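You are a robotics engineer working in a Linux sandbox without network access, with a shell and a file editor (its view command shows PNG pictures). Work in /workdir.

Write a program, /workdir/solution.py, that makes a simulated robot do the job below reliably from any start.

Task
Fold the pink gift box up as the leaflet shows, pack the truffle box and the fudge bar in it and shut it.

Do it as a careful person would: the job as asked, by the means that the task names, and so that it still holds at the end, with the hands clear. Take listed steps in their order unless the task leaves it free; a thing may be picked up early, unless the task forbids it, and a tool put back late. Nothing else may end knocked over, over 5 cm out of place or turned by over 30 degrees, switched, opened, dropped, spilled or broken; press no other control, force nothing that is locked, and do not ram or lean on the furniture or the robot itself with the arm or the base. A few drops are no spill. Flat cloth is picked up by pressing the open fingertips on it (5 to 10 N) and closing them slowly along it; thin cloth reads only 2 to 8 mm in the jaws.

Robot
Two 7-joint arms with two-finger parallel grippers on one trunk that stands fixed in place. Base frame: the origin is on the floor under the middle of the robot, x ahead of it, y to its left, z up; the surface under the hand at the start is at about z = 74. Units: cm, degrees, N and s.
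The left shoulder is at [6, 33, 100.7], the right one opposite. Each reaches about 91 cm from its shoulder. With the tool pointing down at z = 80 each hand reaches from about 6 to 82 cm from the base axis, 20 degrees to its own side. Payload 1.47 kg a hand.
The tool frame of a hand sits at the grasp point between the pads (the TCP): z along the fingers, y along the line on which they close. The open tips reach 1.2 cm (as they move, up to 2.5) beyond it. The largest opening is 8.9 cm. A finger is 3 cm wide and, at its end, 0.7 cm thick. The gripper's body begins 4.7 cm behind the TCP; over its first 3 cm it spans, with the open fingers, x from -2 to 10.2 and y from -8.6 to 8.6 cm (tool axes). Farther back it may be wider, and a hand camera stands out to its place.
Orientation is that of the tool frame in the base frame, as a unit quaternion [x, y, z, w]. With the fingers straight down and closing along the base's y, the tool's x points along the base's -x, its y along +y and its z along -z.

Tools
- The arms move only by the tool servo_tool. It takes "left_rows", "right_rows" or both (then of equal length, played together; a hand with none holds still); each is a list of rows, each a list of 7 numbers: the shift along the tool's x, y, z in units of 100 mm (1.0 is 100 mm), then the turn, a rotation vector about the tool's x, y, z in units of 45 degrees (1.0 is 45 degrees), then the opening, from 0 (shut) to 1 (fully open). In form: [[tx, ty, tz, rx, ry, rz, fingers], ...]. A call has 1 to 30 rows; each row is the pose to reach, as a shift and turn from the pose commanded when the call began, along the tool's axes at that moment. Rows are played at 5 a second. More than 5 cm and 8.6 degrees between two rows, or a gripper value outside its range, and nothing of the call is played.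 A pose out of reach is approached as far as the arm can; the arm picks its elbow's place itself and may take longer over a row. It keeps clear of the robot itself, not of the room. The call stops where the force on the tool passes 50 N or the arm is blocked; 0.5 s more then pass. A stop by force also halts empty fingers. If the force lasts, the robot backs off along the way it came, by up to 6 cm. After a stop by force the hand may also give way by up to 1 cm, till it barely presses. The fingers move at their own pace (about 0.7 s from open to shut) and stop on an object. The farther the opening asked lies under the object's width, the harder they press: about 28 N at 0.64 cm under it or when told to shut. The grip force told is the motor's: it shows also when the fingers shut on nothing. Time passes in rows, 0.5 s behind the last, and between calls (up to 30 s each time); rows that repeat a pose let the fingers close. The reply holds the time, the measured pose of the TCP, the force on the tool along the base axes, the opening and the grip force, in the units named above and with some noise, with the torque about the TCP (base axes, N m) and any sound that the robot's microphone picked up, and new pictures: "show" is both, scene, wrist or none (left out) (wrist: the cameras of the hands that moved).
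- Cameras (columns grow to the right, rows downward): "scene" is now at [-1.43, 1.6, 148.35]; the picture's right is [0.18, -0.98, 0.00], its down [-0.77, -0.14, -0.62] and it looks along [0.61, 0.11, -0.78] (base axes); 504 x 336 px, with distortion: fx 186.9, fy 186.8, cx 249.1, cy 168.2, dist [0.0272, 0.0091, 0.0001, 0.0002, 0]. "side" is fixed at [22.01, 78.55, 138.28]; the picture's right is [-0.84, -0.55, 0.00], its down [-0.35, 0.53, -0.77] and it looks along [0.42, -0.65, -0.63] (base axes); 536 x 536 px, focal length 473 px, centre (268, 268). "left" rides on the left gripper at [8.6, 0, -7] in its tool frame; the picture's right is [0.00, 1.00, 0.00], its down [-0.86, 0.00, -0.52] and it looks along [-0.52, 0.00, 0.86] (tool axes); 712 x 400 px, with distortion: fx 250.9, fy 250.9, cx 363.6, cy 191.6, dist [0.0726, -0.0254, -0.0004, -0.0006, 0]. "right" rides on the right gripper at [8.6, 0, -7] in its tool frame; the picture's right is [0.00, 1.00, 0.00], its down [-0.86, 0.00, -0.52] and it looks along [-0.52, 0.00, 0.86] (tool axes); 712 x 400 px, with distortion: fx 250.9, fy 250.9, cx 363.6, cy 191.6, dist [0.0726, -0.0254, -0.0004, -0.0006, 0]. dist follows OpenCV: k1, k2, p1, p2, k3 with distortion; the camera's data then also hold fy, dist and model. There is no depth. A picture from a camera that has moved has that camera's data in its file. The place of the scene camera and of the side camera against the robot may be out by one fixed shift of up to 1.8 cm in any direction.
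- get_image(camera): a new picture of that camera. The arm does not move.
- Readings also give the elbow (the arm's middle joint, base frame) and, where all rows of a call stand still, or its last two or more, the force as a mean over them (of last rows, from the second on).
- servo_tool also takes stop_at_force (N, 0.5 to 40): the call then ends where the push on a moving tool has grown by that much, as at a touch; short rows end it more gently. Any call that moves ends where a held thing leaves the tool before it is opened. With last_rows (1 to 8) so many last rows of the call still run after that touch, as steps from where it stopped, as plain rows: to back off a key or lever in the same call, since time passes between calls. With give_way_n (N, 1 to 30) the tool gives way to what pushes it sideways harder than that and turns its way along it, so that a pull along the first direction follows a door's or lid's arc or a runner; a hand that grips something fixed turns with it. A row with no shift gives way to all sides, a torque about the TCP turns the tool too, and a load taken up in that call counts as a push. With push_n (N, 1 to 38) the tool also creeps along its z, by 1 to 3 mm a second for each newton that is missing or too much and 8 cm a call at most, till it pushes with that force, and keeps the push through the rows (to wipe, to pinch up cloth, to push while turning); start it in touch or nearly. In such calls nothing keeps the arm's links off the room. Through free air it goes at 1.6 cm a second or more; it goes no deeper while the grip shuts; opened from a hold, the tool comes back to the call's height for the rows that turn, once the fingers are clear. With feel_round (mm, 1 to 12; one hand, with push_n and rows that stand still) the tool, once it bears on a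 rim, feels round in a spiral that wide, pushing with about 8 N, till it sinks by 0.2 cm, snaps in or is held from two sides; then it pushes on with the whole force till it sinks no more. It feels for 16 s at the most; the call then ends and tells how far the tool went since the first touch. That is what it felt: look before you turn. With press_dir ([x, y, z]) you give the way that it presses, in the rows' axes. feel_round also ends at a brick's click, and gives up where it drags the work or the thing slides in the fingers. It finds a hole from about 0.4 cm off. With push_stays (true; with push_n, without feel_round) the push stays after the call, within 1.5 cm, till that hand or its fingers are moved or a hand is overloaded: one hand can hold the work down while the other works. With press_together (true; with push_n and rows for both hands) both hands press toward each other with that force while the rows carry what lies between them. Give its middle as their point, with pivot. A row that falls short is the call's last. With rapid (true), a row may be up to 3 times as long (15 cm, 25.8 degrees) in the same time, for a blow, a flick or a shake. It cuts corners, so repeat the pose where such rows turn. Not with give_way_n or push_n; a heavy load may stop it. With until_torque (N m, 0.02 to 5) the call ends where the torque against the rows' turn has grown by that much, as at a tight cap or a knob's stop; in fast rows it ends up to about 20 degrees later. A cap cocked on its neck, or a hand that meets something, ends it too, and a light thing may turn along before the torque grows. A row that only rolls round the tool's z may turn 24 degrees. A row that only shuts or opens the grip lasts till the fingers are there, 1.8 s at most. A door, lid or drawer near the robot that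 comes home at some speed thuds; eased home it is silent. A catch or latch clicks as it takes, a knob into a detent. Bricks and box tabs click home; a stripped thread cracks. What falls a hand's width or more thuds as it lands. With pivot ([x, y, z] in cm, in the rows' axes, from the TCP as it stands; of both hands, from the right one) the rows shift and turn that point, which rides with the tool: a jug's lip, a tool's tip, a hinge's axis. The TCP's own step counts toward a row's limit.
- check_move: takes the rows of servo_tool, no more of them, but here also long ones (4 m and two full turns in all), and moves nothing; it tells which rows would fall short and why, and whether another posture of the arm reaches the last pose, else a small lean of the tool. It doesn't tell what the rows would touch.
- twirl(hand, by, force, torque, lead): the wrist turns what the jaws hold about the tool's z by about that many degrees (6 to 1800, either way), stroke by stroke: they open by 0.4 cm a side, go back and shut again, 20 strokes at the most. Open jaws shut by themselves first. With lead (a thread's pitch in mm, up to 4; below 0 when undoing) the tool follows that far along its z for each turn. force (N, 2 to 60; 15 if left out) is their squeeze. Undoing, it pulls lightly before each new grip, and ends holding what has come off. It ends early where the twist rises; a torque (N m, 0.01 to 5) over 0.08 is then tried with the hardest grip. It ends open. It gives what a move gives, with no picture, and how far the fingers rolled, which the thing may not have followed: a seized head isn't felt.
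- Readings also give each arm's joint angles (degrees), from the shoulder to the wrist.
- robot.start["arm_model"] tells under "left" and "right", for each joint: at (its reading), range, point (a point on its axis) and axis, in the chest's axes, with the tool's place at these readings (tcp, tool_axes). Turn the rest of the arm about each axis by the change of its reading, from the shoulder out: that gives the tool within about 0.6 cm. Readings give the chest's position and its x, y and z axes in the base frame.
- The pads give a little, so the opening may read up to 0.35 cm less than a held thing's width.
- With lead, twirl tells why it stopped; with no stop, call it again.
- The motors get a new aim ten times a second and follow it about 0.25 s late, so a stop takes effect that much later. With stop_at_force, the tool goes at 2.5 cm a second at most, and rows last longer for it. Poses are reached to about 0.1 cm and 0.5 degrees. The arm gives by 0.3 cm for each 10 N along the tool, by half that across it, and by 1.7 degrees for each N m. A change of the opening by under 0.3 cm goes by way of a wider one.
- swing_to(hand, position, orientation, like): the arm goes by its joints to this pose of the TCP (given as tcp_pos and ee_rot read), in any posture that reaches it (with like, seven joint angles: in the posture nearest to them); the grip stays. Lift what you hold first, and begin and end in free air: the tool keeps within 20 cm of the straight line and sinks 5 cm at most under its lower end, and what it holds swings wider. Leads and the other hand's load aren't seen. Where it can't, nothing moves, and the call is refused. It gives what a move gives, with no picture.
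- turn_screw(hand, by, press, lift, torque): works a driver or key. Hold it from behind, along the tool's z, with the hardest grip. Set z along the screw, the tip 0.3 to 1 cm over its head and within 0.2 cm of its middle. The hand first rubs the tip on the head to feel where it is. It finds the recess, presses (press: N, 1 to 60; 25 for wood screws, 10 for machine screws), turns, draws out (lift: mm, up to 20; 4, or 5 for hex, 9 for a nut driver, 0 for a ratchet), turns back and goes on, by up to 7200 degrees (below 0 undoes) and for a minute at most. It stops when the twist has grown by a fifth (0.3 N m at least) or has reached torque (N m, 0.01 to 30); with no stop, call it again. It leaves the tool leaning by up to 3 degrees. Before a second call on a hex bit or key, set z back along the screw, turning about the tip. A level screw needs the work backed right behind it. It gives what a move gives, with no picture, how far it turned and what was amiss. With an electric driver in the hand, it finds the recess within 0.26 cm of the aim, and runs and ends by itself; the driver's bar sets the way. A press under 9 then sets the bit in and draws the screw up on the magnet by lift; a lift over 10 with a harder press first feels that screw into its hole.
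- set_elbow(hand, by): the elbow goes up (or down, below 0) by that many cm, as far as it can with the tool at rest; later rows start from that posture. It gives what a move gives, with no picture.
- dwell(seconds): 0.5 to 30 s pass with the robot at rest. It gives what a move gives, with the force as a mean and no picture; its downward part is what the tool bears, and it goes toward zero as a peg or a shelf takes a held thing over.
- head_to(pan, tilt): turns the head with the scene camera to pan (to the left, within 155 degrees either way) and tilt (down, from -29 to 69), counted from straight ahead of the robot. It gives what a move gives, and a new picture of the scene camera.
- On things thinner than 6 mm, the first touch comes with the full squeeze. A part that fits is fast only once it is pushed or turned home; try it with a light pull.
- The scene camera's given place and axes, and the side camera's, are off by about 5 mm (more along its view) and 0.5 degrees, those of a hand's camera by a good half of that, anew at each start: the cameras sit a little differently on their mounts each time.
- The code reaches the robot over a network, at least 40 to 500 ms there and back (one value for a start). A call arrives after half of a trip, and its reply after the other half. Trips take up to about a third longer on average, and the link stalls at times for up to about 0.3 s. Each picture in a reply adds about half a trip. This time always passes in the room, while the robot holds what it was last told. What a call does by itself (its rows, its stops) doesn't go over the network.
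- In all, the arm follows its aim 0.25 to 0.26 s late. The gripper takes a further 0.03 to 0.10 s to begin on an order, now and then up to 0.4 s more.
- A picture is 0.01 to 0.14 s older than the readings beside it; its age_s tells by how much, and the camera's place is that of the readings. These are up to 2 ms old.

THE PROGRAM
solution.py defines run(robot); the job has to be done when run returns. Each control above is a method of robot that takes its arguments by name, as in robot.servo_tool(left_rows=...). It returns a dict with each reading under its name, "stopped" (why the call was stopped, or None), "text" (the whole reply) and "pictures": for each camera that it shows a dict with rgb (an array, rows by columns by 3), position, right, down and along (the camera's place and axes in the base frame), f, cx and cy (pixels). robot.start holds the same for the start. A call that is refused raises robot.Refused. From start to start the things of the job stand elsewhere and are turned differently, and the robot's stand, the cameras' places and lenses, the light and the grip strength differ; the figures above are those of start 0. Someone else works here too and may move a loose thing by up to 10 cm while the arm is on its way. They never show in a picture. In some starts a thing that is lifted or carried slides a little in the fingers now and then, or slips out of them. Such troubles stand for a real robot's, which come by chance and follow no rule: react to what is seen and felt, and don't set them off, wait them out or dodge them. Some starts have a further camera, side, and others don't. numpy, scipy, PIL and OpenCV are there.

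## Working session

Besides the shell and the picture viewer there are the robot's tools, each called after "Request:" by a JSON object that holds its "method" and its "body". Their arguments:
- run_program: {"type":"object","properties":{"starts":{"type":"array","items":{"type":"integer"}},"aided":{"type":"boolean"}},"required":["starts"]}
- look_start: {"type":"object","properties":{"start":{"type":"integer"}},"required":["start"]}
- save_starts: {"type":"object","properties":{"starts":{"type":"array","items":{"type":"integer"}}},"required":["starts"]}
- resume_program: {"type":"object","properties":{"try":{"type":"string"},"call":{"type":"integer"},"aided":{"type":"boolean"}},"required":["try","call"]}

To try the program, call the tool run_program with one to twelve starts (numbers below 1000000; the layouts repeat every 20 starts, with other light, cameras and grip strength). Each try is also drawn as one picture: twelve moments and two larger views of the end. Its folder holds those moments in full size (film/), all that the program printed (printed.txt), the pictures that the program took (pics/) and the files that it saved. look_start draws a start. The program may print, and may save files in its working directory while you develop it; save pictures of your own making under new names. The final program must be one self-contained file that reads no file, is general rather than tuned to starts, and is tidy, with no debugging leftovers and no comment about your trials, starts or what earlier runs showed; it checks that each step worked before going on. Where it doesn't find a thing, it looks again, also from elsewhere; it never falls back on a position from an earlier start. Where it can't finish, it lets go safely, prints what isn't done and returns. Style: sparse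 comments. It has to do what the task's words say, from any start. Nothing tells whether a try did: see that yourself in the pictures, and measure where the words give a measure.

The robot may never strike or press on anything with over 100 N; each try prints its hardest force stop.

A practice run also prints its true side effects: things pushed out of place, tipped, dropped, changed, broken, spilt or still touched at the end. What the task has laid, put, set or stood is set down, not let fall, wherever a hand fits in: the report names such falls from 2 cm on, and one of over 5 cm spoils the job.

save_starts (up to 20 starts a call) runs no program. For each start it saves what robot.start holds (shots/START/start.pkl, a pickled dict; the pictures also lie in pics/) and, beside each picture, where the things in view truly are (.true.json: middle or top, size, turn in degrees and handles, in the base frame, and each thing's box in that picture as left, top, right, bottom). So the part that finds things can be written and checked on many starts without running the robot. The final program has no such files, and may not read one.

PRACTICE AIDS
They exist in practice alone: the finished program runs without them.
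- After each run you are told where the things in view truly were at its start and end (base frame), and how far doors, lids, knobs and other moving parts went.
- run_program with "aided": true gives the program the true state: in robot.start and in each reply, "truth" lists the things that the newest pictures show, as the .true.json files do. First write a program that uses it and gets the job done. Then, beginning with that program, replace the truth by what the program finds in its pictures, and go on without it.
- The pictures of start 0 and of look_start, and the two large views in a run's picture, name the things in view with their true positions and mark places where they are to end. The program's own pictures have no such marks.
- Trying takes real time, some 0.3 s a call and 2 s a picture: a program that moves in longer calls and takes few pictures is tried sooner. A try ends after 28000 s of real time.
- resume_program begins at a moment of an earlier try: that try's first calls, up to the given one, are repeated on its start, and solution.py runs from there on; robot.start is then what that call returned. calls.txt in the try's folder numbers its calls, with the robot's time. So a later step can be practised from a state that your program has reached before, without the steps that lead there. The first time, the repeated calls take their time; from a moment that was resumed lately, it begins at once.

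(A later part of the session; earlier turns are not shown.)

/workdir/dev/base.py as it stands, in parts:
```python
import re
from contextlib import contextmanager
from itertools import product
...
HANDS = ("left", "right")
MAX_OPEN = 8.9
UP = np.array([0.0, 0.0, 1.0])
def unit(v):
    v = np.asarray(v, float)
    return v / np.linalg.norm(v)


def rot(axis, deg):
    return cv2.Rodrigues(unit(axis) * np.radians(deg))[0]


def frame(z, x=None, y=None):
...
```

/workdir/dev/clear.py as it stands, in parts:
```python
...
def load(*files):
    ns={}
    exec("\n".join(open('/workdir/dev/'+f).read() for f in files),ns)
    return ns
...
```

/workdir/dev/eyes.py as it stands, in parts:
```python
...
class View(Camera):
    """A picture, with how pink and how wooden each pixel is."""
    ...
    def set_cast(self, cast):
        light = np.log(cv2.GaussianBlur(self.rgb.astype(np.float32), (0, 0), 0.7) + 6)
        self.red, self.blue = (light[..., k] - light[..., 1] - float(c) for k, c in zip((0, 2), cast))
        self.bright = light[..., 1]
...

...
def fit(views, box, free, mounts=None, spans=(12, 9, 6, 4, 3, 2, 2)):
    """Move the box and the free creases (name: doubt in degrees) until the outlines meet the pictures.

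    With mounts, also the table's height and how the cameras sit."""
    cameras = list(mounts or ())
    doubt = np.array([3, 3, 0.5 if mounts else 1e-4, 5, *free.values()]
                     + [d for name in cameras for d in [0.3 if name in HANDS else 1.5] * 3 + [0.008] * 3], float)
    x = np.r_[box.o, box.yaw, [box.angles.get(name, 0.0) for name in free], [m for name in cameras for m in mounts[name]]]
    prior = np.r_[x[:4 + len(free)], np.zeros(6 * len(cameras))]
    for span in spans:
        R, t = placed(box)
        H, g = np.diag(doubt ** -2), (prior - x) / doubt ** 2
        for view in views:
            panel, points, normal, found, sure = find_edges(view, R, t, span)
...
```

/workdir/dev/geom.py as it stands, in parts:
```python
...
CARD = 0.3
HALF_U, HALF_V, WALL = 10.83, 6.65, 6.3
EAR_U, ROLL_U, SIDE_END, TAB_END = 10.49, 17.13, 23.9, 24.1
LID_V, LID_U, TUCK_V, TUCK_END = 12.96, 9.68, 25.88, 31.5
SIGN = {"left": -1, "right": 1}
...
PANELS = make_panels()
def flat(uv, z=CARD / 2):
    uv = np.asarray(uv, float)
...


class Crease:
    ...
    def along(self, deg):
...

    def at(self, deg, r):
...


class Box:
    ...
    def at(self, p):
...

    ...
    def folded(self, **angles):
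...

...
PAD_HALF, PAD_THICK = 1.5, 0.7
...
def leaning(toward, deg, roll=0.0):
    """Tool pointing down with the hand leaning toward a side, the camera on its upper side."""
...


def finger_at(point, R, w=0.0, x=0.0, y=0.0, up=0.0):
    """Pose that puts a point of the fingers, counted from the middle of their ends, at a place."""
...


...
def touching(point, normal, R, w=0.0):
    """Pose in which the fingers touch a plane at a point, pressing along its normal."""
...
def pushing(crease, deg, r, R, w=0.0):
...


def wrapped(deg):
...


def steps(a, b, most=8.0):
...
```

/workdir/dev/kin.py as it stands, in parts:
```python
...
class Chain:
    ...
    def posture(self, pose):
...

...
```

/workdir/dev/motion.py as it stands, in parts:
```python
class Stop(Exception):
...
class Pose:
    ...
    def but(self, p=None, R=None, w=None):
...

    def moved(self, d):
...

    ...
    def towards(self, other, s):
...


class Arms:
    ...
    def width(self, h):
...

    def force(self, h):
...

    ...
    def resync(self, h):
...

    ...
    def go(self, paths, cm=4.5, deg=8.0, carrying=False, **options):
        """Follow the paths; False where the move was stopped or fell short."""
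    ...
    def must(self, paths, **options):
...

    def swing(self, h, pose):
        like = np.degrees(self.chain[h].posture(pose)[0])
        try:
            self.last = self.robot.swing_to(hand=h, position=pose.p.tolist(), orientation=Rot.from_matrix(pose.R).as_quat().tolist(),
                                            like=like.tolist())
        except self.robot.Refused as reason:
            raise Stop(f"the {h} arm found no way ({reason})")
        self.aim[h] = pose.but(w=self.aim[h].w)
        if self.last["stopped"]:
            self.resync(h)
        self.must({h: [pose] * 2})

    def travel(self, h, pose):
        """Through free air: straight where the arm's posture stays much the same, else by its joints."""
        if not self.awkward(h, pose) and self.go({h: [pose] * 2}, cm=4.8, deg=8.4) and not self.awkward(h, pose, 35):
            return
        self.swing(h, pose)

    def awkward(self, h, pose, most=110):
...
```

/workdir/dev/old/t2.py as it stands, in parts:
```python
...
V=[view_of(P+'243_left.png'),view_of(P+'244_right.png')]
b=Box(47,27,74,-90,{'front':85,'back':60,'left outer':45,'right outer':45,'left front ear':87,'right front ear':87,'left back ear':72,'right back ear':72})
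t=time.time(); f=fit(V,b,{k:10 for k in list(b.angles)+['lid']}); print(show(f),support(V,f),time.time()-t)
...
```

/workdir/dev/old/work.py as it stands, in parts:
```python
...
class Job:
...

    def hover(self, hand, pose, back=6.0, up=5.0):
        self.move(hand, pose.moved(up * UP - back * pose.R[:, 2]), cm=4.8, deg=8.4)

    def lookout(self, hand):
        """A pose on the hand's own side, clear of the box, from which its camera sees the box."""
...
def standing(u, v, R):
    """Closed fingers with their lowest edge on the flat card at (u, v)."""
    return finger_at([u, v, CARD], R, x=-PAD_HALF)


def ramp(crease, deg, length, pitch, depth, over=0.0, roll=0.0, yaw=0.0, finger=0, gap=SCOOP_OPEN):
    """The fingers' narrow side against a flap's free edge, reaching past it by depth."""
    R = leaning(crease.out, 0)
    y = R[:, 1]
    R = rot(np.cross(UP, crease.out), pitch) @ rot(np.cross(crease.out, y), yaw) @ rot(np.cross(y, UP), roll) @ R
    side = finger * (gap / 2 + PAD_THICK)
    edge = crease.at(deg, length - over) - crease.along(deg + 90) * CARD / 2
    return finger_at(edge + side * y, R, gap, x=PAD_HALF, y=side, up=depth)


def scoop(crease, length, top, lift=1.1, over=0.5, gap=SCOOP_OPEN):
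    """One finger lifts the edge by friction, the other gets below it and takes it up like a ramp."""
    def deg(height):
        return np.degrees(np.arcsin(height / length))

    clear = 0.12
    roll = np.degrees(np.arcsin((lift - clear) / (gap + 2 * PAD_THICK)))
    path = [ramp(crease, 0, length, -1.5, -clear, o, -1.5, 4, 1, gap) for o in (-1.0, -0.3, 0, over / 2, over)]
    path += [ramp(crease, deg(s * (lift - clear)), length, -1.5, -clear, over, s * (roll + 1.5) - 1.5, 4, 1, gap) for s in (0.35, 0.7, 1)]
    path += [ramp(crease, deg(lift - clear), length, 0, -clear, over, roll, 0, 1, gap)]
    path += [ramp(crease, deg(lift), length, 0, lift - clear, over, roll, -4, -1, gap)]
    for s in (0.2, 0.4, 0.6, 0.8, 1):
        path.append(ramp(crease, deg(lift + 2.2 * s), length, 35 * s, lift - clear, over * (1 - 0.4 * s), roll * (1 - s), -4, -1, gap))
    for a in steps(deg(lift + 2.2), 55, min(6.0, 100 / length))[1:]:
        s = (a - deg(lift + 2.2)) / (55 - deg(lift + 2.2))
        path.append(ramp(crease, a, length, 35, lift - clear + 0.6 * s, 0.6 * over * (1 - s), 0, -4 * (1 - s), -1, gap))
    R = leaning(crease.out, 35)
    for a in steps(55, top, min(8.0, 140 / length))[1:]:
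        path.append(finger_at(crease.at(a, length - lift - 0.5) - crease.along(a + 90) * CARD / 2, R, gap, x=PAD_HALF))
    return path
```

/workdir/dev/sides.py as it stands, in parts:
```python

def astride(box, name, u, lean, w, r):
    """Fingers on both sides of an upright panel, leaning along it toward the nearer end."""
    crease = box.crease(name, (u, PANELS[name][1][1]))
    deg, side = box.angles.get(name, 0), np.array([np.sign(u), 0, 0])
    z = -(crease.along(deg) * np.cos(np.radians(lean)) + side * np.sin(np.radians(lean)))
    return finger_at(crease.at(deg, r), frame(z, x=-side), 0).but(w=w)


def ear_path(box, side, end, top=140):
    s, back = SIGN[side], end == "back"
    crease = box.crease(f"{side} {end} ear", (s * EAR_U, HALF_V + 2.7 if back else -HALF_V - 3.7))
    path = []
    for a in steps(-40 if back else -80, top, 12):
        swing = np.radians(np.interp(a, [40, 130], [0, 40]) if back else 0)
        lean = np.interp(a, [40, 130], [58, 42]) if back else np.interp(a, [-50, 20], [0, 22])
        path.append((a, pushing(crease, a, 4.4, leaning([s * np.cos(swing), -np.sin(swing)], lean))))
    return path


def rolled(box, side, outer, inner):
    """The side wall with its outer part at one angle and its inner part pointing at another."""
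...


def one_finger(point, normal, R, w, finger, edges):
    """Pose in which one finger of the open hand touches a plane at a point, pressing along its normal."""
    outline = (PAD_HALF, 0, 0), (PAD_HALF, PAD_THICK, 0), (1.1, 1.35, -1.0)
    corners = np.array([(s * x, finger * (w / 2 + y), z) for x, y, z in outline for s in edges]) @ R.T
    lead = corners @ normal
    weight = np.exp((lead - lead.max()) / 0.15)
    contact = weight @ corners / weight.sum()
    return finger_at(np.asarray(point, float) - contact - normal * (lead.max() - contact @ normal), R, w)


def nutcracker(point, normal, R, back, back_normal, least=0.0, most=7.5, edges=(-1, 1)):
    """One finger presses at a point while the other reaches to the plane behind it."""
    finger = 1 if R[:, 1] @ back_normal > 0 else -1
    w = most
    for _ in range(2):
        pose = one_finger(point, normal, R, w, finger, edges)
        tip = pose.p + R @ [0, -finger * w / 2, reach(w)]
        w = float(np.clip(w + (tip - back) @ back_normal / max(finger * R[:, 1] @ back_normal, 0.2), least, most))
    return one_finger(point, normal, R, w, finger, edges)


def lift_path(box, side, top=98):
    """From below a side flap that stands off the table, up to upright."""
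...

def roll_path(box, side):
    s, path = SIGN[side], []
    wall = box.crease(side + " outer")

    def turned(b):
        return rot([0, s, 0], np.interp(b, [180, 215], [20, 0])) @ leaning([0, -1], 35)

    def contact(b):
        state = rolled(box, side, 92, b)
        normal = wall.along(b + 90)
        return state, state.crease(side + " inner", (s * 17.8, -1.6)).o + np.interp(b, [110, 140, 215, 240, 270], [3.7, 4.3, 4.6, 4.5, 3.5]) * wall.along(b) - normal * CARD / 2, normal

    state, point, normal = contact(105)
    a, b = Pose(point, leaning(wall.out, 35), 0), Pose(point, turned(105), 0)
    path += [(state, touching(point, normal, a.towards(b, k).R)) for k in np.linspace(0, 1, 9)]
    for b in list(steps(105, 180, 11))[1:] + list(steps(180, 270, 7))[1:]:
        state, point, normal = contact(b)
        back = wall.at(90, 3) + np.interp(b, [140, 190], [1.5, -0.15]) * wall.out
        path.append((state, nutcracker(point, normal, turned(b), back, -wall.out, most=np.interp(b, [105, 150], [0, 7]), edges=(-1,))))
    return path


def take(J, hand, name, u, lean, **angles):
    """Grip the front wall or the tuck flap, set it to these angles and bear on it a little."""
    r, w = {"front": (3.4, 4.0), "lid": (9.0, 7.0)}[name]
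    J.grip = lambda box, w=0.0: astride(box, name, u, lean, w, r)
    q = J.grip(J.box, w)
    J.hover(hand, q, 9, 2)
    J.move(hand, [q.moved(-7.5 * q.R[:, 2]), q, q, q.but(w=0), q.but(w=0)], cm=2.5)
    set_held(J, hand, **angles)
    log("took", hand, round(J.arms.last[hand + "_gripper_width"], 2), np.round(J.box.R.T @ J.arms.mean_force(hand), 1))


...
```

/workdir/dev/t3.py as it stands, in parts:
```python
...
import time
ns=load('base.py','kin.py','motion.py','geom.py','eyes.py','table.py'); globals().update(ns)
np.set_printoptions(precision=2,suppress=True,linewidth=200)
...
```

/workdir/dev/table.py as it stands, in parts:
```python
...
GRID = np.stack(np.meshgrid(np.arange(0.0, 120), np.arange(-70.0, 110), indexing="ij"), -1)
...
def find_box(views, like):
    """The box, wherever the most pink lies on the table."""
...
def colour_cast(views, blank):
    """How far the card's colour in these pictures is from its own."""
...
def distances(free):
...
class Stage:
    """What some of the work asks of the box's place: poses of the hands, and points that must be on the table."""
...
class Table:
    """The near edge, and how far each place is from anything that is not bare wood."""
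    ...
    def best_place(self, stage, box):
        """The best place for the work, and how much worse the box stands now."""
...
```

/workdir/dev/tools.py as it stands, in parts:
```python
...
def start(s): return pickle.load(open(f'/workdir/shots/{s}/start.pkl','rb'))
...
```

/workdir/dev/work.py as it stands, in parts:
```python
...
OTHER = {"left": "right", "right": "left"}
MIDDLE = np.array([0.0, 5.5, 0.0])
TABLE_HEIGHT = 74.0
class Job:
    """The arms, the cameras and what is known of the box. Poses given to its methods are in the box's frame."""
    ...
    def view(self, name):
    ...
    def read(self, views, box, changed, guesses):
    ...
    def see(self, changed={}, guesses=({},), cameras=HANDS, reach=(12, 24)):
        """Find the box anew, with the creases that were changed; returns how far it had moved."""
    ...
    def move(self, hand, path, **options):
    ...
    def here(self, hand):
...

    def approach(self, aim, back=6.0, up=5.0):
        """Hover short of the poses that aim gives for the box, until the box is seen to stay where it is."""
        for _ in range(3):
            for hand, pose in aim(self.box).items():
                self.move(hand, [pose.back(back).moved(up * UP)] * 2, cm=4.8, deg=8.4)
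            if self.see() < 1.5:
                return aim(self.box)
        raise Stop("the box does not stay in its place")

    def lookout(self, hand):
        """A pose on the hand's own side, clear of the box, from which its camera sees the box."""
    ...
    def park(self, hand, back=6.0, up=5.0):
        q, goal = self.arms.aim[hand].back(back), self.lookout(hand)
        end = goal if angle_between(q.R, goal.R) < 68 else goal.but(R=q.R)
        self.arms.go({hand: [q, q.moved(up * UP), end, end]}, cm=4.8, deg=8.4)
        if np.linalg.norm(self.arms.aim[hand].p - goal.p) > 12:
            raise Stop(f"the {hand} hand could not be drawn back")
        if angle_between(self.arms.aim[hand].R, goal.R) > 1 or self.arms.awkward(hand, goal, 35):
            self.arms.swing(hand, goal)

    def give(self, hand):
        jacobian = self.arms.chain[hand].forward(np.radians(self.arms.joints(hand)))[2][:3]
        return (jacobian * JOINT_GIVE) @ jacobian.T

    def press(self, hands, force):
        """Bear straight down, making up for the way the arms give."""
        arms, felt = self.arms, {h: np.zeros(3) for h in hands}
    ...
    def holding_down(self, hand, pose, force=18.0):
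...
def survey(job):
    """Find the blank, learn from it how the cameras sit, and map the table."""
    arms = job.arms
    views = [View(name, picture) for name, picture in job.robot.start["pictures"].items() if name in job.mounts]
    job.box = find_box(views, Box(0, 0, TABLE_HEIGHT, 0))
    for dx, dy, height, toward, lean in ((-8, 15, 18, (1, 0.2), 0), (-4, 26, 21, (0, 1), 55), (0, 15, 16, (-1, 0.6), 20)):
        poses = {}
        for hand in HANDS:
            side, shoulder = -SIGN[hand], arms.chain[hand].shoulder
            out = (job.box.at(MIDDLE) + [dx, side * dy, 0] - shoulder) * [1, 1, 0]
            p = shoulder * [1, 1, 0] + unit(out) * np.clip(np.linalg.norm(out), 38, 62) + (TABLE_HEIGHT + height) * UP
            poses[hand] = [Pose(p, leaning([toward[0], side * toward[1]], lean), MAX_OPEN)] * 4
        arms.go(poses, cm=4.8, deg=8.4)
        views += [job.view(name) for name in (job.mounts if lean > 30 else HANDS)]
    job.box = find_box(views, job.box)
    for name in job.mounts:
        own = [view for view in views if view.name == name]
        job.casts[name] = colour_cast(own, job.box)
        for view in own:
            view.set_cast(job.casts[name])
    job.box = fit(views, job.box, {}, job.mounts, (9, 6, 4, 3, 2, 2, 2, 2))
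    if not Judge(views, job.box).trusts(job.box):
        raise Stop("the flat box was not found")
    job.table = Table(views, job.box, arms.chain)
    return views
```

```bash
cd /workdir/dev
python3 - <<'EOF'
s=open('work.py').read()
old=s[s.index("    for dx, dy, height, toward, lean in"):s.index("    job.box = find_box(views, job.box)")]
new='''    for k, (dx, dy, height, turn, lean) in enumerate(((-6, 15, 18, 125, 0), (-4, 26, 21, 70, 50), (0, 15, 16, 20, 20))):
        poses = {}
        for hand in HANDS:
            side, shoulder = -SIGN[hand], arms.chain[hand].shoulder * [1, 1, 0]
            out = (job.box.at(MIDDLE) + [dx, side * dy, 0] - shoulder) * [1, 1, 0]
            p = shoulder + unit(out) * np.clip(np.linalg.norm(out), 38, 60) + (TABLE_HEIGHT + height) * UP
            poses[hand] = Pose(p, leaning(-rot(UP, -side * turn) @ out, lean), MAX_OPEN)
            if k == 0:
                arms.swing(hand, poses[hand])
        if k > 0:
            arms.go({hand: [pose] * 4 for hand, pose in poses.items()}, cm=4.8, deg=8.4)
        views += [job.view(name) for name in (job.mounts if k == 1 else HANDS)]
'''
s=s.replace(old,new).replace("    return views\n","")
s=s.replace('''    def approach(self, aim, back=6.0, up=5.0):''','''    def hover(self, hand, pose, back=6.0, up=5.0):
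        self.move(hand, [pose.back(back).moved(up * UP)] * 2, cm=4.8, deg=8.4)

    def approach(self, aim, back=6.0, up=5.0):''').replace('''                self.move(hand, [pose.back(back).moved(up * UP)] * 2, cm=4.8, deg=8.4)
            if''','''                self.hover(hand, pose, back, up)
            if''')
s=s.replace('''            self.arms.swing(hand, goal)

''','''            self.arms.swing(hand, goal)

    def park_both(self):
        for hand in HANDS:
            if np.linalg.norm(self.arms.aim[hand].p - self.lookout(hand).p) > 3:
                self.park(hand)

''',1)
open('work.py','w').write(s)
s=open('eyes.py').read()
s=s.replace("doubt = np.array([3, 3, 0.5 if mounts else 1e-4, 5,","doubt = np.array([3, 3, 1e-4, 5,").replace("With mounts, also the table's height and how the cameras sit.","With mounts, also find how the cameras sit.")
open('eyes.py','w').write(s)
s=open('motion.py').read()
old=s[s.index("    def swing("):s.index("    def travel")]
new='''    def swing(self, h, pose):
        goal = dict(hand=h, position=pose.p.tolist(), orientation=Rot.from_matrix(pose.R).as_quat().tolist())
        for wish in (dict(like=np.degrees(self.chain[h].posture(pose)[0]).tolist()), {}):
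            with suppress(self.robot.Refused):
                self.last = self.robot.swing_to(**goal, **wish)
                self.aim[h] = pose.but(w=self.aim[h].w)
                if self.last["stopped"]:
                    self.resync(h)
                break
        self.must({h: [pose] * 2})

'''
s=s.replace(old,new)
open('motion.py','w').write(s)
s=open('base.py').read().replace("import contextmanager","import contextmanager, suppress")
open('base.py','w').write(s)
EOF
cat > walls.py <<'EOF'


SCOOP_OPEN = 4.5
BLANK = Box(0, 0, 0, 0)
RIM = flat(np.concatenate([np.linspace(a, b, 5) for *_, shape in PANELS.values() for a, b in zip(shape, np.roll(shape, 1, 0))]))
DRAG_PAIRS = [((-14, 0), (14, 0)), ((-13.5, 9.6), (13.5, -9.6)), ((-13.5, -9.6), (13.5, 9.6)), ((0, 28.5), (0, -9.5)),
              ((-12.3, 20.5), (13.5, -9.6)), ((12.3, 20.5), (-13.5, -9.6))]


def standing(u, v, R):
    """Closed fingers with their lowest edge on the flat card at (u, v)."""
    return finger_at([u, v, CARD], R, x=-PAD_HALF)


def ramp(crease, deg, length, pitch, depth, over=0.0, roll=0.0, yaw=0.0, finger=0, gap=SCOOP_OPEN):
    """The fingers' narrow side against a flap's free edge, reaching past it by depth."""
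    R = leaning(crease.out, 0)
    y = R[:, 1]
    R = rot(np.cross(UP, crease.out), pitch) @ rot(np.cross(crease.out, y), yaw) @ rot(np.cross(y, UP), roll) @ R
    side = finger * (gap / 2 + PAD_THICK)
    edge = crease.at(deg, length - over) - crease.along(deg + 90) * CARD / 2
    return finger_at(edge + side * y, R, gap, x=PAD_HALF, y=side, up=depth)


def scoop(crease, length, top, lift=1.1, over=0.5, gap=SCOOP_OPEN):
    """One finger lifts the edge by friction, the other gets below it and takes it up like a ramp."""
    def deg(height):
        return np.degrees(np.arcsin(height / length))

    clear = 0.12
    roll = np.degrees(np.arcsin((lift - clear) / (gap + 2 * PAD_THICK)))
    path = [ramp(crease, 0, length, -1.5, -clear, o, -1.5, 4, 1, gap) for o in (-1.0, -0.3, 0, over / 2, over)]
    path += [ramp(crease, deg(s * (lift - clear)), length, -1.5, -clear, over, s * (roll + 1.5) - 1.5, 4, 1, gap) for s in (0.35, 0.7, 1)]
    path += [ramp(crease, deg(lift - clear), length, 0, -clear, over, roll, 0, 1, gap)]
    path += [ramp(crease, deg(lift), length, 0, lift - clear, over, roll, -4, -1, gap)]
    for s in (0.2, 0.4, 0.6, 0.8, 1):
        path.append(ramp(crease, deg(lift + 2.2 * s), length, 35 * s, lift - clear, over * (1 - 0.4 * s), roll * (1 - s), -4, -1, gap))
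    for a in steps(deg(lift + 2.2), 55, min(6.0, 100 / length))[1:]:
        s = (a - deg(lift + 2.2)) / (55 - deg(lift + 2.2))
        path.append(ramp(crease, a, length, 35, lift - clear + 0.6 * s, 0.6 * over * (1 - s), 0, -4 * (1 - s), -1, gap))
    R = leaning(crease.out, 35)
    for a in steps(55, top, min(8.0, 140 / length))[1:]:
        path.append(finger_at(crease.at(a, length - lift - 0.5) - crease.along(a + 90) * CARD / 2, R, gap, x=PAD_HALF))
    return path


def wall_scoop(name):
    crease = BLANK.crease(name)
    length, *how = (WALL, 75) if name == "front" else (TUCK_END - HALF_V, 72, 1.5, 0.4)
    path = scoop(crease, length, *how)
    return path, [ramp(crease, a, length, 35, depth) for a, depth in ((55, 1.5), (42, 1.5), (32, 1.0), (32, -1.5))]


def front_path():
    """The front wall pushed far over, since it springs half way back."""
    crease = BLANK.crease("front")
    path = [ramp(crease, a, WALL, 35, depth) for a, depth in ((30, -1), (30, 1), (40, 1.3), (50, 1.3))]
    for a in steps(60, 171):
        point = crease.at(a, np.interp(a, [60, 100, 180], [5.0, 5.6, 4.4])) - crease.along(a + 90) * CARD / 2
        path.append(finger_at(point, leaning([0, -1], np.interp(a, [60, 110], [35, 3])), SCOOP_OPEN, x=PAD_HALF))
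    return path, path[:5:-2] + [path[6].moved([0, -4, 3])]


def back_path(now):
    crease, angles = BLANK.crease("back", (-4, HALF_V)), steps(now - 6, 140, 5)
    path = [pushing(crease, a, np.interp(a, [70, 125], [16.5, 10]), leaning([0, 1], np.interp(a, [45, 110], [65, 30])), SCOOP_OPEN)
            for a in angles]
    back = [q for q, a in zip(path, angles) if a > 62][::-2]
    return [path[0].moved(11 * crease.along(angles[0]))] + path, back + [back[-1].moved([0, 6, 0])]


BASE_HOLD = standing(0, 0.5, leaning([0, -1], 25))
FLAP_HOLD = standing(-21, 1, leaning([-0.3, -1], 35))


def back_stage():
    poses = [("right", BASE_HOLD), ("right", FLAP_HOLD), ("left", wall_scoop("back")[0][0]), ("left", back_path(24)[0][0])]
    return Stage((51, 14, 0), (0, -10, -20), BLANK.folded(front=80), poses, [(-21, 1)])


def front_stage(job):
    later = job.table.best_place(back_stage(), job.box)[0]
    poses = [("right", wall_scoop("front")[0][0]), ("right", front_path()[0][-1]), ("left", standing(-4.5, 4, leaning([0, 1], 45)))]
    return Stage((*later.o[:2], later.yaw), (0, -10, -20, -30), BLANK, poses, [(-12, -13), (-12, 13)])


def plan_drag(job, goal):
    """The pair of panels and the way that bring the flat blank nearest to its goal in one stroke."""
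    box, table, best = job.box, job.table, (np.inf, None, None)
    need = wrapped(goal.yaw - box.yaw)
    need += np.clip(0.6 * need, -15, 15)
    shoulders = [job.arms.chain[h].shoulder[:2] for h in HANDS]
    for pair in DRAG_PAIRS + [p[::-1] for p in DRAG_PAIRS]:
        d = box.R @ flat(np.subtract(*pair), 0)
        line = np.degrees(np.arctan2(d[1], d[0]))
        if not 35 <= line <= 145:
            continue
        for share, dx, dy, bulge in product((1, 0.6), (0, -4, 3), (0, 6, 12), (0, 6, 12)):
            turn = share * np.clip(need, 33 - line, 147 - line)
            end, way = goal.at(MIDDLE) + [dx, dy, 0], []
            for k in np.linspace(0, 1, 13):
                centre = box.at(MIDDLE) * (1 - k) + end * k + np.array([dx / 2, bulge, 0]) * np.sin(np.pi * k)
                way.append(Box(*(centre - rot(UP, box.yaw + k * turn) @ MIDDLE), box.yaw + k * turn))
            room = table.room(np.array([b.at(RIM) for b in way]))
            tips = np.array([b.at(flat(pair)) for b in way])
            far = np.linalg.norm(tips[..., :2] - shoulders, axis=-1)
            cost = (abs(need - turn) / 4 + np.hypot(dx, dy) / (1 + abs(need) / 60) + 0.1 * bulge + 0.05 * max(far.max(), 70)
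                    + 10 * max(0, min(2.5, room[0]) - room.min()) + 30 * max(0, table.edge + 3 - tips[..., 0].min())
                    + 5 * max(0, far.max() - 76) + 5 * max(0, 27 - far.min()))
            best = min(best, (cost, pair, way), key=lambda c: c[0])
    return best[1:]


def drag(job, pair, way):
    arms = job.arms
    facing = {h: [0.6 * unit(arms.chain[h].shoulder[:2] * [1, 2.2] - way[6].at(flat(p))[:2])[0], -0.8 * SIGN[h]] for h, p in zip(HANDS, pair)}

    def poses(box, z=0.0):
        return {h: finger_at(box.at(flat(p, CARD + z)), leaning(facing[h], 28), x=-PAD_HALF) for h, p in zip(HANDS, pair)}

    above = poses(way[0], 12)
    if not arms.go(above, cm=4.8, deg=8.4) or any(arms.awkward(h, above[h], 60) for h in HANDS):
        for h in sorted(HANDS, key=lambda h: SIGN[h] * (above[h].p - arms.aim[h].p)[1]):
            arms.swing(h, above[h])
    arms.must({h: [poses(way[0], z)[h] for z in (1.5, 0.5, 0, 0)] for h in HANDS})
    job.press(HANDS, 7.0)
    sunk = {h: arms.aim[h].p - q.p for h, q in poses(way[0]).items()}
    arms.go({h: [poses(b)[h].moved(sunk[h]) for b in way + way[-1:] * 2] for h in HANDS}, cm=1.5)
    job.box = way[8]
    arms.must({h: [arms.aim[h].moved(z * UP - sunk[h]) for z in (0, 0.5, 14, 14)] for h in HANDS})
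    job.see(cameras=["left", "scene"], reach=(12, 45))


def place_blank(job):
    stage = front_stage(job)
    for _ in range(9):
        goal, worse = job.table.best_place(stage, job.box)
        pair, way = plan_drag(job, goal) if worse > 1.5 else (None, None)
        if pair is None:
            break
        drag(job, pair, way)
    if worse > 8:
        raise Stop("the blank could not be slid to where the hands can work on it")


def lift_flap(job, hand, name, holding):
    path, back = wall_scoop(name)
    job.approach(lambda box: {OTHER[hand]: holding, hand: path[0]})
    with job.holding_down(OTHER[hand], holding):
        job.see()
        job.move(hand, [path[0].moved(UP)])
        job.move(hand, path + path[-1:] * 3)
        job.move(hand, back, cm=2)


def raise_front(job):
    path, back = front_path()
    if job.box["front"] < 22:
        place_blank(job)
        job.park_both()
        lift_flap(job, "right", "front", standing(0, 0.5, leaning(job.box.R[1], 40)))
    else:
        job.approach(lambda box: {"left": standing(-4.5, 4, leaning(box.R[1], 45)), "right": path[0]})
    with job.holding_down("left", standing(-4.5, 4, leaning(job.box.R[1], 45))):
        job.see({"front": 33})
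        if job.box["front"] < 22:
            raise Stop("the front wall stayed flat")
        job.move("right", path + path[-1:] * 3)
        job.move("right", back)
    job.park_both()
    job.see({"front": 82, "left front ear": -32, "right front ear": -32})


def raise_back(job):
    bring(job, back_stage())
    if job.box["back"] < 15:
        lift_flap(job, "left", "back", BASE_HOLD)
        job.move("right", job.here("right").moved([0, -2, 10]))
        job.hover("right", FLAP_HOLD)
    else:
        job.approach(lambda box: {"right": FLAP_HOLD, "left": back_path(box["back"])[0][0]})
    with job.holding_down("right", FLAP_HOLD, 16):
        job.see({"back": 24})
        if job.box["back"] < 15:
            raise Stop("the back wall stayed flat")
        path, back = back_path(job.box["back"])
        job.move("left", path + path[-1:] * 3)
        job.move("left", back)
    job.park_both()
    job.box = job.box.folded(lid=0)
    job.see({"back": 66})
EOF
python3 - <<'EOF'
s=open('/workdir/dev/old/sides.py').read()
head=s[:s.index('def take(')]
old=head[head.index('def astride'):head.index('def ear_path')]
head=head.replace(old,'''def astride(box, name, side, u, lean, w=0.0):
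    """Fingers on both sides of an upright panel, leaning along it toward one side."""
    crease, end = box.crease(name, (u, PANELS[name][1][1])), np.array([SIGN[side], 0, 0])
    up, (cos, sin) = crease.along(box[name]), (np.cos(np.radians(lean)), np.sin(np.radians(lean)))
    return finger_at(crease.at(box[name], 3.4 if name == "front" else 9.0), frame(-up * cos - end * sin, x=up * sin - end * cos)).but(w=w)


''')
head=head.replace("path.append((a, pushing(crease, a, 4.4, leaning([s * np.cos(swing), -np.sin(swing)], lean))))","path.append(pushing(crease, a, 4.4, leaning([s * np.cos(swing), -np.sin(swing)], lean)))")
head=head.replace("def ear_path(box, side, end, top=140):\n    s, back = SIGN[side], end == \"back\"\n","def ear_path(box, side, end):\n    s, back = SIGN[side], end == \"back\"\n").replace("steps(-40 if back else -80, top, 12)","steps(-40 if back else -80, 140 if back else 168, 12)")
old=head[head.index('def roll_path'):]
head=head.replace(old,'''def roll_path(box, side):
    """The top and the inner wall rolled over the ears, with the other finger backing the outer wall."""
    s, wall = SIGN[side], box.crease(side + " outer")

    def turned(deg):
        return rot([0, s, 0], np.interp(deg, [180, 215], [20, 0])) @ leaning([0, -1], 35)

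    def contact(deg):
        hinge = rolled(box, side, 92, deg).crease(side + " inner", (s * 17.8, -1.6)).o
        r, normal = np.interp(deg, [110, 140, 215, 240, 270], [3.7, 4.3, 4.6, 4.5, 3.5]), wall.along(deg + 90)
        return hinge + r * wall.along(deg) - normal * CARD / 2, normal

    point, normal = contact(105)
    a, b = Pose(point, leaning(wall.out, 35), 0), Pose(point, turned(105), 0)
    turning, rolling = [touching(point, normal, a.towards(b, k).R) for k in np.linspace(0, 1, 9)], []
    for deg in np.r_[steps(105, 180, 11)[1:], steps(180, 270, 7)[1:]]:
        back = wall.at(90, 3) + np.interp(deg, [140, 190], [1.5, -0.15]) * wall.out
        rolling.append(nutcracker(*contact(deg), turned(deg), back, -wall.out, np.interp(deg, [105, 150], [0, 7])))
    return turning, rolling


''')
head=head.replace("def one_finger(point, normal, R, w, finger, edges):","def one_finger(point, normal, R, w, finger):").replace("np.array([(s * x, finger * (w / 2 + y), z) for x, y, z in outline for s in edges])","np.array([(-x, finger * (w / 2 + y), z) for x, y, z in outline])")
head=head.replace("least=0.0, most=7.5, edges=(-1, 1)):","most):").replace(", finger, edges)",", finger)").replace("least, most))","0, most))")
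head+='''class Grip:
    """One hand's hold on the front wall or the lid."""

    def __init__(self, hand, name, u, lean):
        self.hand, self.name, self.u, self.lean = hand, name, u, lean

    def pose(self, box, w=0.0):
        return astride(box, self.name, self.hand, self.u, self.lean, w)

    def take(self, job, **angles):
        q = job.approach(lambda box: {self.hand: self.pose(box, 4.0 if self.name == "front" else 7.0)}, 9, 2)[self.hand]
        job.move(self.hand, [q.back(7.5), q, q] + [q.but(w=0)] * 3, cm=2.5)
        if not 0.1 < job.arms.width(self.hand) < 0.8:
            raise Stop(f"the {self.hand} hand missed the card")
        self.set(job, **angles)

    def set(self, job, **angles):
        """Bring the held panels to these angles and bear on them a little."""
        way = [job.box.folded(**{k: job.box[k] * (1 - s) + a * s for k, a in angles.items()}) for s in (0.25, 0.5, 0.75, 1, 1, 1)]
        job.move(self.hand, [self.pose(b).moved(-0.12 * UP) for b in way], cm=1.5, deg=4)
        job.box = way[-1]

    def leave(self, job):
        job.move(self.hand, [job.here(self.hand).but(w=4.5)] * 3)
        job.park(self.hand, 8, 3)


FRONT_GRIP = {hand: Grip(hand, "front", 5 * SIGN[hand], 35) for hand in HANDS}
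LID_GRIP = Grip("left", "lid", -8.8, 84)


def plan_carry(job, goal):
    """The grip with which the right arm can slide the box farthest toward its goal, and the way."""
    box, best = job.box.folded(front=88), (np.inf,)
    way = [Box(*(box.o + s * (goal.o - box.o)), box.yaw + s * wrapped(goal.yaw - box.yaw), box.angles) for s in np.linspace(0, 1, 13)]
    for u, lean in product((4, -4), (0, 20, -15)):
        grip = Grip("right", "front", u, lean)
        poses = [b.pose(grip.pose(box)) for b in way]
        strain = np.maximum.accumulate([job.arms.chain["right"].strain(q.p[None], q.R[:, 2])[0] for q in poses])
        for n in (12, 9, 6, 4):
            best = min(best, (strain[n] + (12 - n) / 2 + 0.2 * (u < 0) + 0.3 * (lean < 0), grip, way[:n + 1]), key=lambda c: c[0])
    return best[1:]


def bring(job, stage, slack=1.0):
    """Slide the box by its front wall to a good place for the next work."""
    for _ in range(3):
        goal, worse = job.table.best_place(stage, job.box)
        if worse < slack:
            return
        rest = job.box["front"]
        grip = plan_carry(job, goal)[0]
        grip.take(job, front=88)
        way, q = plan_carry(job, goal)[1], job.here("right")
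        if job.arms.go({"right": [b.pose(q.moved(0.25 * UP)) for b in way] + [way[-1].pose(q)] * 2}, cm=2, deg=4):
            job.box = way[-1]
        grip.leave(job)
        job.box = job.box.folded(front=rest)
        job.park_both()
        job.see(reach=(12, 45))


def side_scoop(side):
    crease, length = BLANK.crease(side + " outer"), TAB_END - HALF_U
    path = scoop(crease, length, 97, lift=1.3, over=0.45, gap=6.0)
    return path, path[-2:-6:-1] + [ramp(crease, a, length, 35, depth, gap=6.0) for a, depth in ((55, 1.5), (42, 1.5), (36, 1), (36, -2))]


def side_stage():
    shape = BLANK.folded(front=88, back=62)
    poses = [("left", LID_GRIP.pose(shape))]
    for side in HANDS:
        poses += [(side, q) for q in (side_scoop(side)[0][0], ear_path(shape, side, "back")[0], roll_path(shape, side)[1][-1])]
    return Stage((47, 16, -90), (-90,), shape, poses, [(0, -HALF_V - 1)])


def fold_ears(job):
    bring(job, side_stage())
    for side in ("right", "left"):
        ends = [end for end in ("back", "front") if job.box[f"{side} {end} ear"] < 60]
        if not ends:
            continue
        grip = FRONT_GRIP[OTHER[side]]
        grip.take(job, front=88)
        for end in ends:
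            path = ear_path(job.box, side, end)
            job.hover(side, path[0], 8, 2)
            job.move(side, path + path[-1:] * 3, cm=2.5)
            job.move(side, path[-2:-9 if end == "back" else -10:-1], cm=3)
            job.park(side, 7, 3)
            job.see({f"{side} {end} ear": 72 if end == "back" else 87}, cameras=[side])
        grip.leave(job)


def raise_sides(job):
    bring(job, side_stage(), 4)
    for side in HANDS:
        if job.box[side + " outer"] > 30:
            continue
        grip, (path, back) = FRONT_GRIP[OTHER[side]], side_scoop(side)
        grip.take(job, front=80)
        job.hover(side, path[0], 0, 6)
        job.see()
        job.move(side, [path[0].moved(UP)])
        job.move(side, path + path[-1:] * 3)
        job.move(side, back, cm=3)
        job.park(side, 3, 3)
        job.see({side + " outer": 45}, cameras=[side])
        grip.set(job, front=91)
        grip.leave(job)
        job.box = job.box.folded(front=84)


def latched(side):
    return {side + " outer": 90, side + " top": 80, side + " inner": 99, side + " front ear": 90, side + " back ear": 90}


def pinch_side(job, side, pose):
    """Squeeze the double wall, easing off until the inner wall has slid all the way down."""
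    for w in (0, 1.3, 0, 1.3, 0, 1.6, 0):
        job.move(side, [pose.but(w=w).moved(0.2 * UP)] * 4)
        if w == 0 and job.arms.width(side) < 1.1:
            break
    job.move(side, [pose.but(w=3.5).moved(0.2 * UP)] * 3 + [pose.but(w=3.5).back(8)] * 2)


def seat_tabs(job, side, clicks):
    """Press on the wall's top until its tabs click into their slots."""
    q = finger_at([10.4 * SIGN[side], -0.8, WALL + CARD], leaning([0, -1], 35), x=-PAD_HALF)
    job.move(side, [q.moved(2 * UP)] * 3 + [q.moved(0.5 * UP)])
    for depth in (0.2, 0.45, 0.7, 0.95):
        job.move(side, [q.moved(-depth * UP)] * 4)
        if job.arms.clicks >= clicks or job.arms.force(side)[2] > 18:
            break
    job.move(side, [q, q.moved(0.5 * UP), q.moved(2 * UP)])


def roll_side(job, side):
    if side + " inner" in job.settled:
        return
    first = OTHER[side] + " inner" not in job.settled
    grip, clicks = LID_GRIP if first else FRONT_GRIP[OTHER[side]], job.arms.clicks
    grip.take(job, **({"back": 68} if first else {"front": 89}))
    path, aside = lift_path(job.box, side), np.array([2.0 * SIGN[side], 0, 0])
    job.hover(side, path[0].moved(aside), 4, 3)
    job.move(side, [path[0].moved(aside + UP)] + path + path[-1:] * 2, cm=2.5)
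    if first:
        grip.set(job, back=91, lid=job.box["lid"] + 2)
    turning, rolling = roll_path(job.box, side)
    job.move(side, turning + turning[-1:] * 2, cm=2.5)
    job.box = job.box.folded(**{side + " top": 6, side + " inner": 5, side + " front ear": 90, side + " back ear": 90})
    job.see({side + " outer": 90})
    if job.box[side + " outer"] < 75:
        raise Stop(f"the {side} wall did not come up")
    for part in (rolling[:9], rolling[9:15], rolling[15:18], rolling[18:]):
        job.move(side, part + part[-1:] * 2, cm=2.5)
        if np.linalg.norm(job.arms.force(side)) > 28:
            raise Stop(f"the {side} inner wall jammed")
    pinch_side(job, side, rolling[-1])
    job.box = job.box.folded(**latched(side))
    job.see(guesses=[{}, {side + " outer": 50, side + " top": 56, side + " inner": 36}])
    if job.box[side + " outer"] < 80:
        raise Stop(f"the {side} wall sprang open")
    if job.arms.clicks < clicks + 2:
        seat_tabs(job, side, clicks + 2)
    job.park(side, 7, 2)
    if job.arms.clicks > clicks:
        job.box = job.box.folded(**latched(side))
        job.settled.update(latched(side))
    grip.leave(job)
    job.box = job.box.folded(lid=0, back=84)
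'''
open('/workdir/dev/sides.py','w').write(head)
EOF
cat > t5.py <<'EOF'
from tools import *
from clear import load
import time
ns=load('base.py','kin.py','motion.py','geom.py','eyes.py','table.py','work.py','walls.py','sides.py',*sys.argv[1:]); globals().update(ns)
np.set_printoptions(precision=1,suppress=True,linewidth=200)
class R: pass
def fmt(b): return '(%.0f,%.0f,%.0f)'%(*b.o[:2],b.yaw)
for s in range(20):
    r=R(); r.start=start(s); job=Job(r)
    V=[View(n,p,np.zeros(6)) for n,p in r.start['pictures'].items() if n!='side']
    job.box=find_box(V,Box(0,0,74,0))
    for v in V: v.set_cast(colour_cast([v],job.box))
    job.table=T=Table(V,job.box,job.arms.chain)
    f=glob.glob('/workdir/runs/039_start%d/survey.pkl'%s)
    if f and s not in (1,3,6):
        d=pickle.load(open(f[0],'rb')); T.free=d['free']; T.edge=d['edge']; T.low,T.high=(distances(T.free|(GRID[...,0]<T.edge+k)) for k in (3,48))
    out='%2d edge %.0f %s'%(s,T.edge,fmt(job.box)); t=time.time(); P=[]
    for st in [front_stage(job),back_stage(),side_stage()]+([lid_stage()] if 'lid_stage' in ns else []):
        g,_=T.best_place(st,job.box); out+=' | %s %.1f'%(fmt(g),T.cost(st,g.o[None],g.yaw)[0]); P.append(g)
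    pair,way=plan_drag(job,P[0]); out+=' drag %s'%(fmt(way[-1]) if way else None)
    for a,b in zip(P,P[1:]):
        job.box=a; g,way=plan_carry(job,b); out+=' c%d,%d,%d'%(g.u,g.lean,len(way)-1)
    print(out,'%.1fs'%(time.time()-t))
EOF
python3 t5.py
```

```text
 0 edge 33 (54,31,-119) | (55,16,0) 0.1 | (56,14,0) 0.2 | (49,20,-90) 0.2 drag (48,23,-33) c-4,0,12 c4,0,12 0.7s
 1 edge 27 (48,18,-156) | (51,11,0) 0.0 | (51,11,0) 0.2 | (48,15,-90) 0.1 drag (46,14,-68) c4,0,12 c4,0,12 0.7s
 2 edge 38 (57,12,-64) | (57,6,-10) 0.4 | (61,0,-10) 2.5 | (49,18,-90) 0.1 drag (58,6,5) c4,0,12 c4,0,12 0.8s
 3 edge 33 (55,8,-75) | (56,14,0) 0.0 | (56,14,0) 0.2 | (48,15,-90) 0.1 drag (53,14,15) c-4,0,12 c-4,0,12 0.9s
 4 edge 33 (52,18,-63) | (56,14,0) 0.0 | (56,14,0) 0.2 | (48,15,-90) 0.1 drag (53,14,15) c-4,0,12 c-4,0,12 0.8s
 5 edge 38 (58,23,-91) | (58,13,0) 0.2 | (61,12,0) 0.5 | (49,24,-90) 0.5 drag (58,13,2) c-4,0,12 c-4,0,9 1.0s
 6 edge 38 (63,29,25) | (54,17,0) 0.4 | (61,17,0) 2.1 | (48,15,-90) 0.1 drag (55,17,9) c-4,0,12 c-4,0,12 0.8s
 7 edge 28 (48,18,-86) | (51,14,0) 0.0 | (51,14,0) 0.0 | (49,20,-90) 0.2 drag (52,14,15) c4,0,12 c4,0,12 0.9s
 8 edge 24 (44,17,-127) | (48,8,0) 0.1 | (50,6,0) 0.5 | (49,20,-90) 0.2 drag (39,18,-70) c4,0,12 c4,0,12 0.9s
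 9 edge 33 (57,33,-53) | (49,22,0) 0.5 | (56,15,0) 0.3 | (46,33,-90) 2.2 drag (50,22,15) c-4,0,12 c-4,20,12 1.1s
10 edge 39 (54,20,-84) | (61,8,0) 0.1 | (62,8,0) 1.2 | (49,18,-90) 0.1 drag (61,8,2) c-4,0,12 c-4,0,12 0.9s
11 edge 29 (48,10,-4) | (52,14,0) 0.0 | (52,14,0) 0.1 | (49,19,-90) 0.2 drag (52,14,2) c4,0,12 c4,0,12 1.0s
12 edge 19 (43,18,8) | (50,7,0) 0.0 | (50,7,0) 0.4 | (48,15,-90) 0.1 drag (50,7,-5) c4,0,12 c4,0,12 1.0s
13 edge 20 (45,22,-9) | (50,16,0) 0.1 | (50,14,0) 0.1 | (47,30,-90) 1.5 drag (50,16,5) c4,0,12 c-4,20,12 1.0s
14 edge 27 (46,27,-115) | (51,14,0) 0.0 | (51,14,0) 0.0 | (49,25,-90) 0.5 drag (44,15,-33) c4,0,12 c4,0,12 0.8s
15 edge 34 (48,7,-73) | (57,14,0) 0.0 | (57,14,0) 0.3 | (48,15,-90) 0.1 drag (54,14,15) c-4,0,12 c-4,0,12 0.9s
16 edge 23 (39,12,-55) | (50,14,0) 0.0 | (50,14,0) 0.1 | (48,15,-90) 0.1 drag (50,14,2) c4,0,12 c4,0,12 0.8s
17 edge 23 (51,15,9) | (50,14,0) 0.0 | (50,14,0) 0.1 | (49,24,-90) 0.4 drag (49,14,-5) c4,0,12 c4,0,12 1.0s
18 edge 34 (55,12,-107) | (57,14,0) 0.0 | (57,14,0) 0.3 | (48,15,-90) 0.1 drag (57,14,2) c-4,0,12 c-4,0,12 0.9s
19 edge 33 (52,15,-114) | (56,14,0) 0.0 | (56,14,0) 0.2 | (48,15,-90) 0.1 drag (53,15,-33) c-4,0,12 c-4,0,12 0.8s
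```

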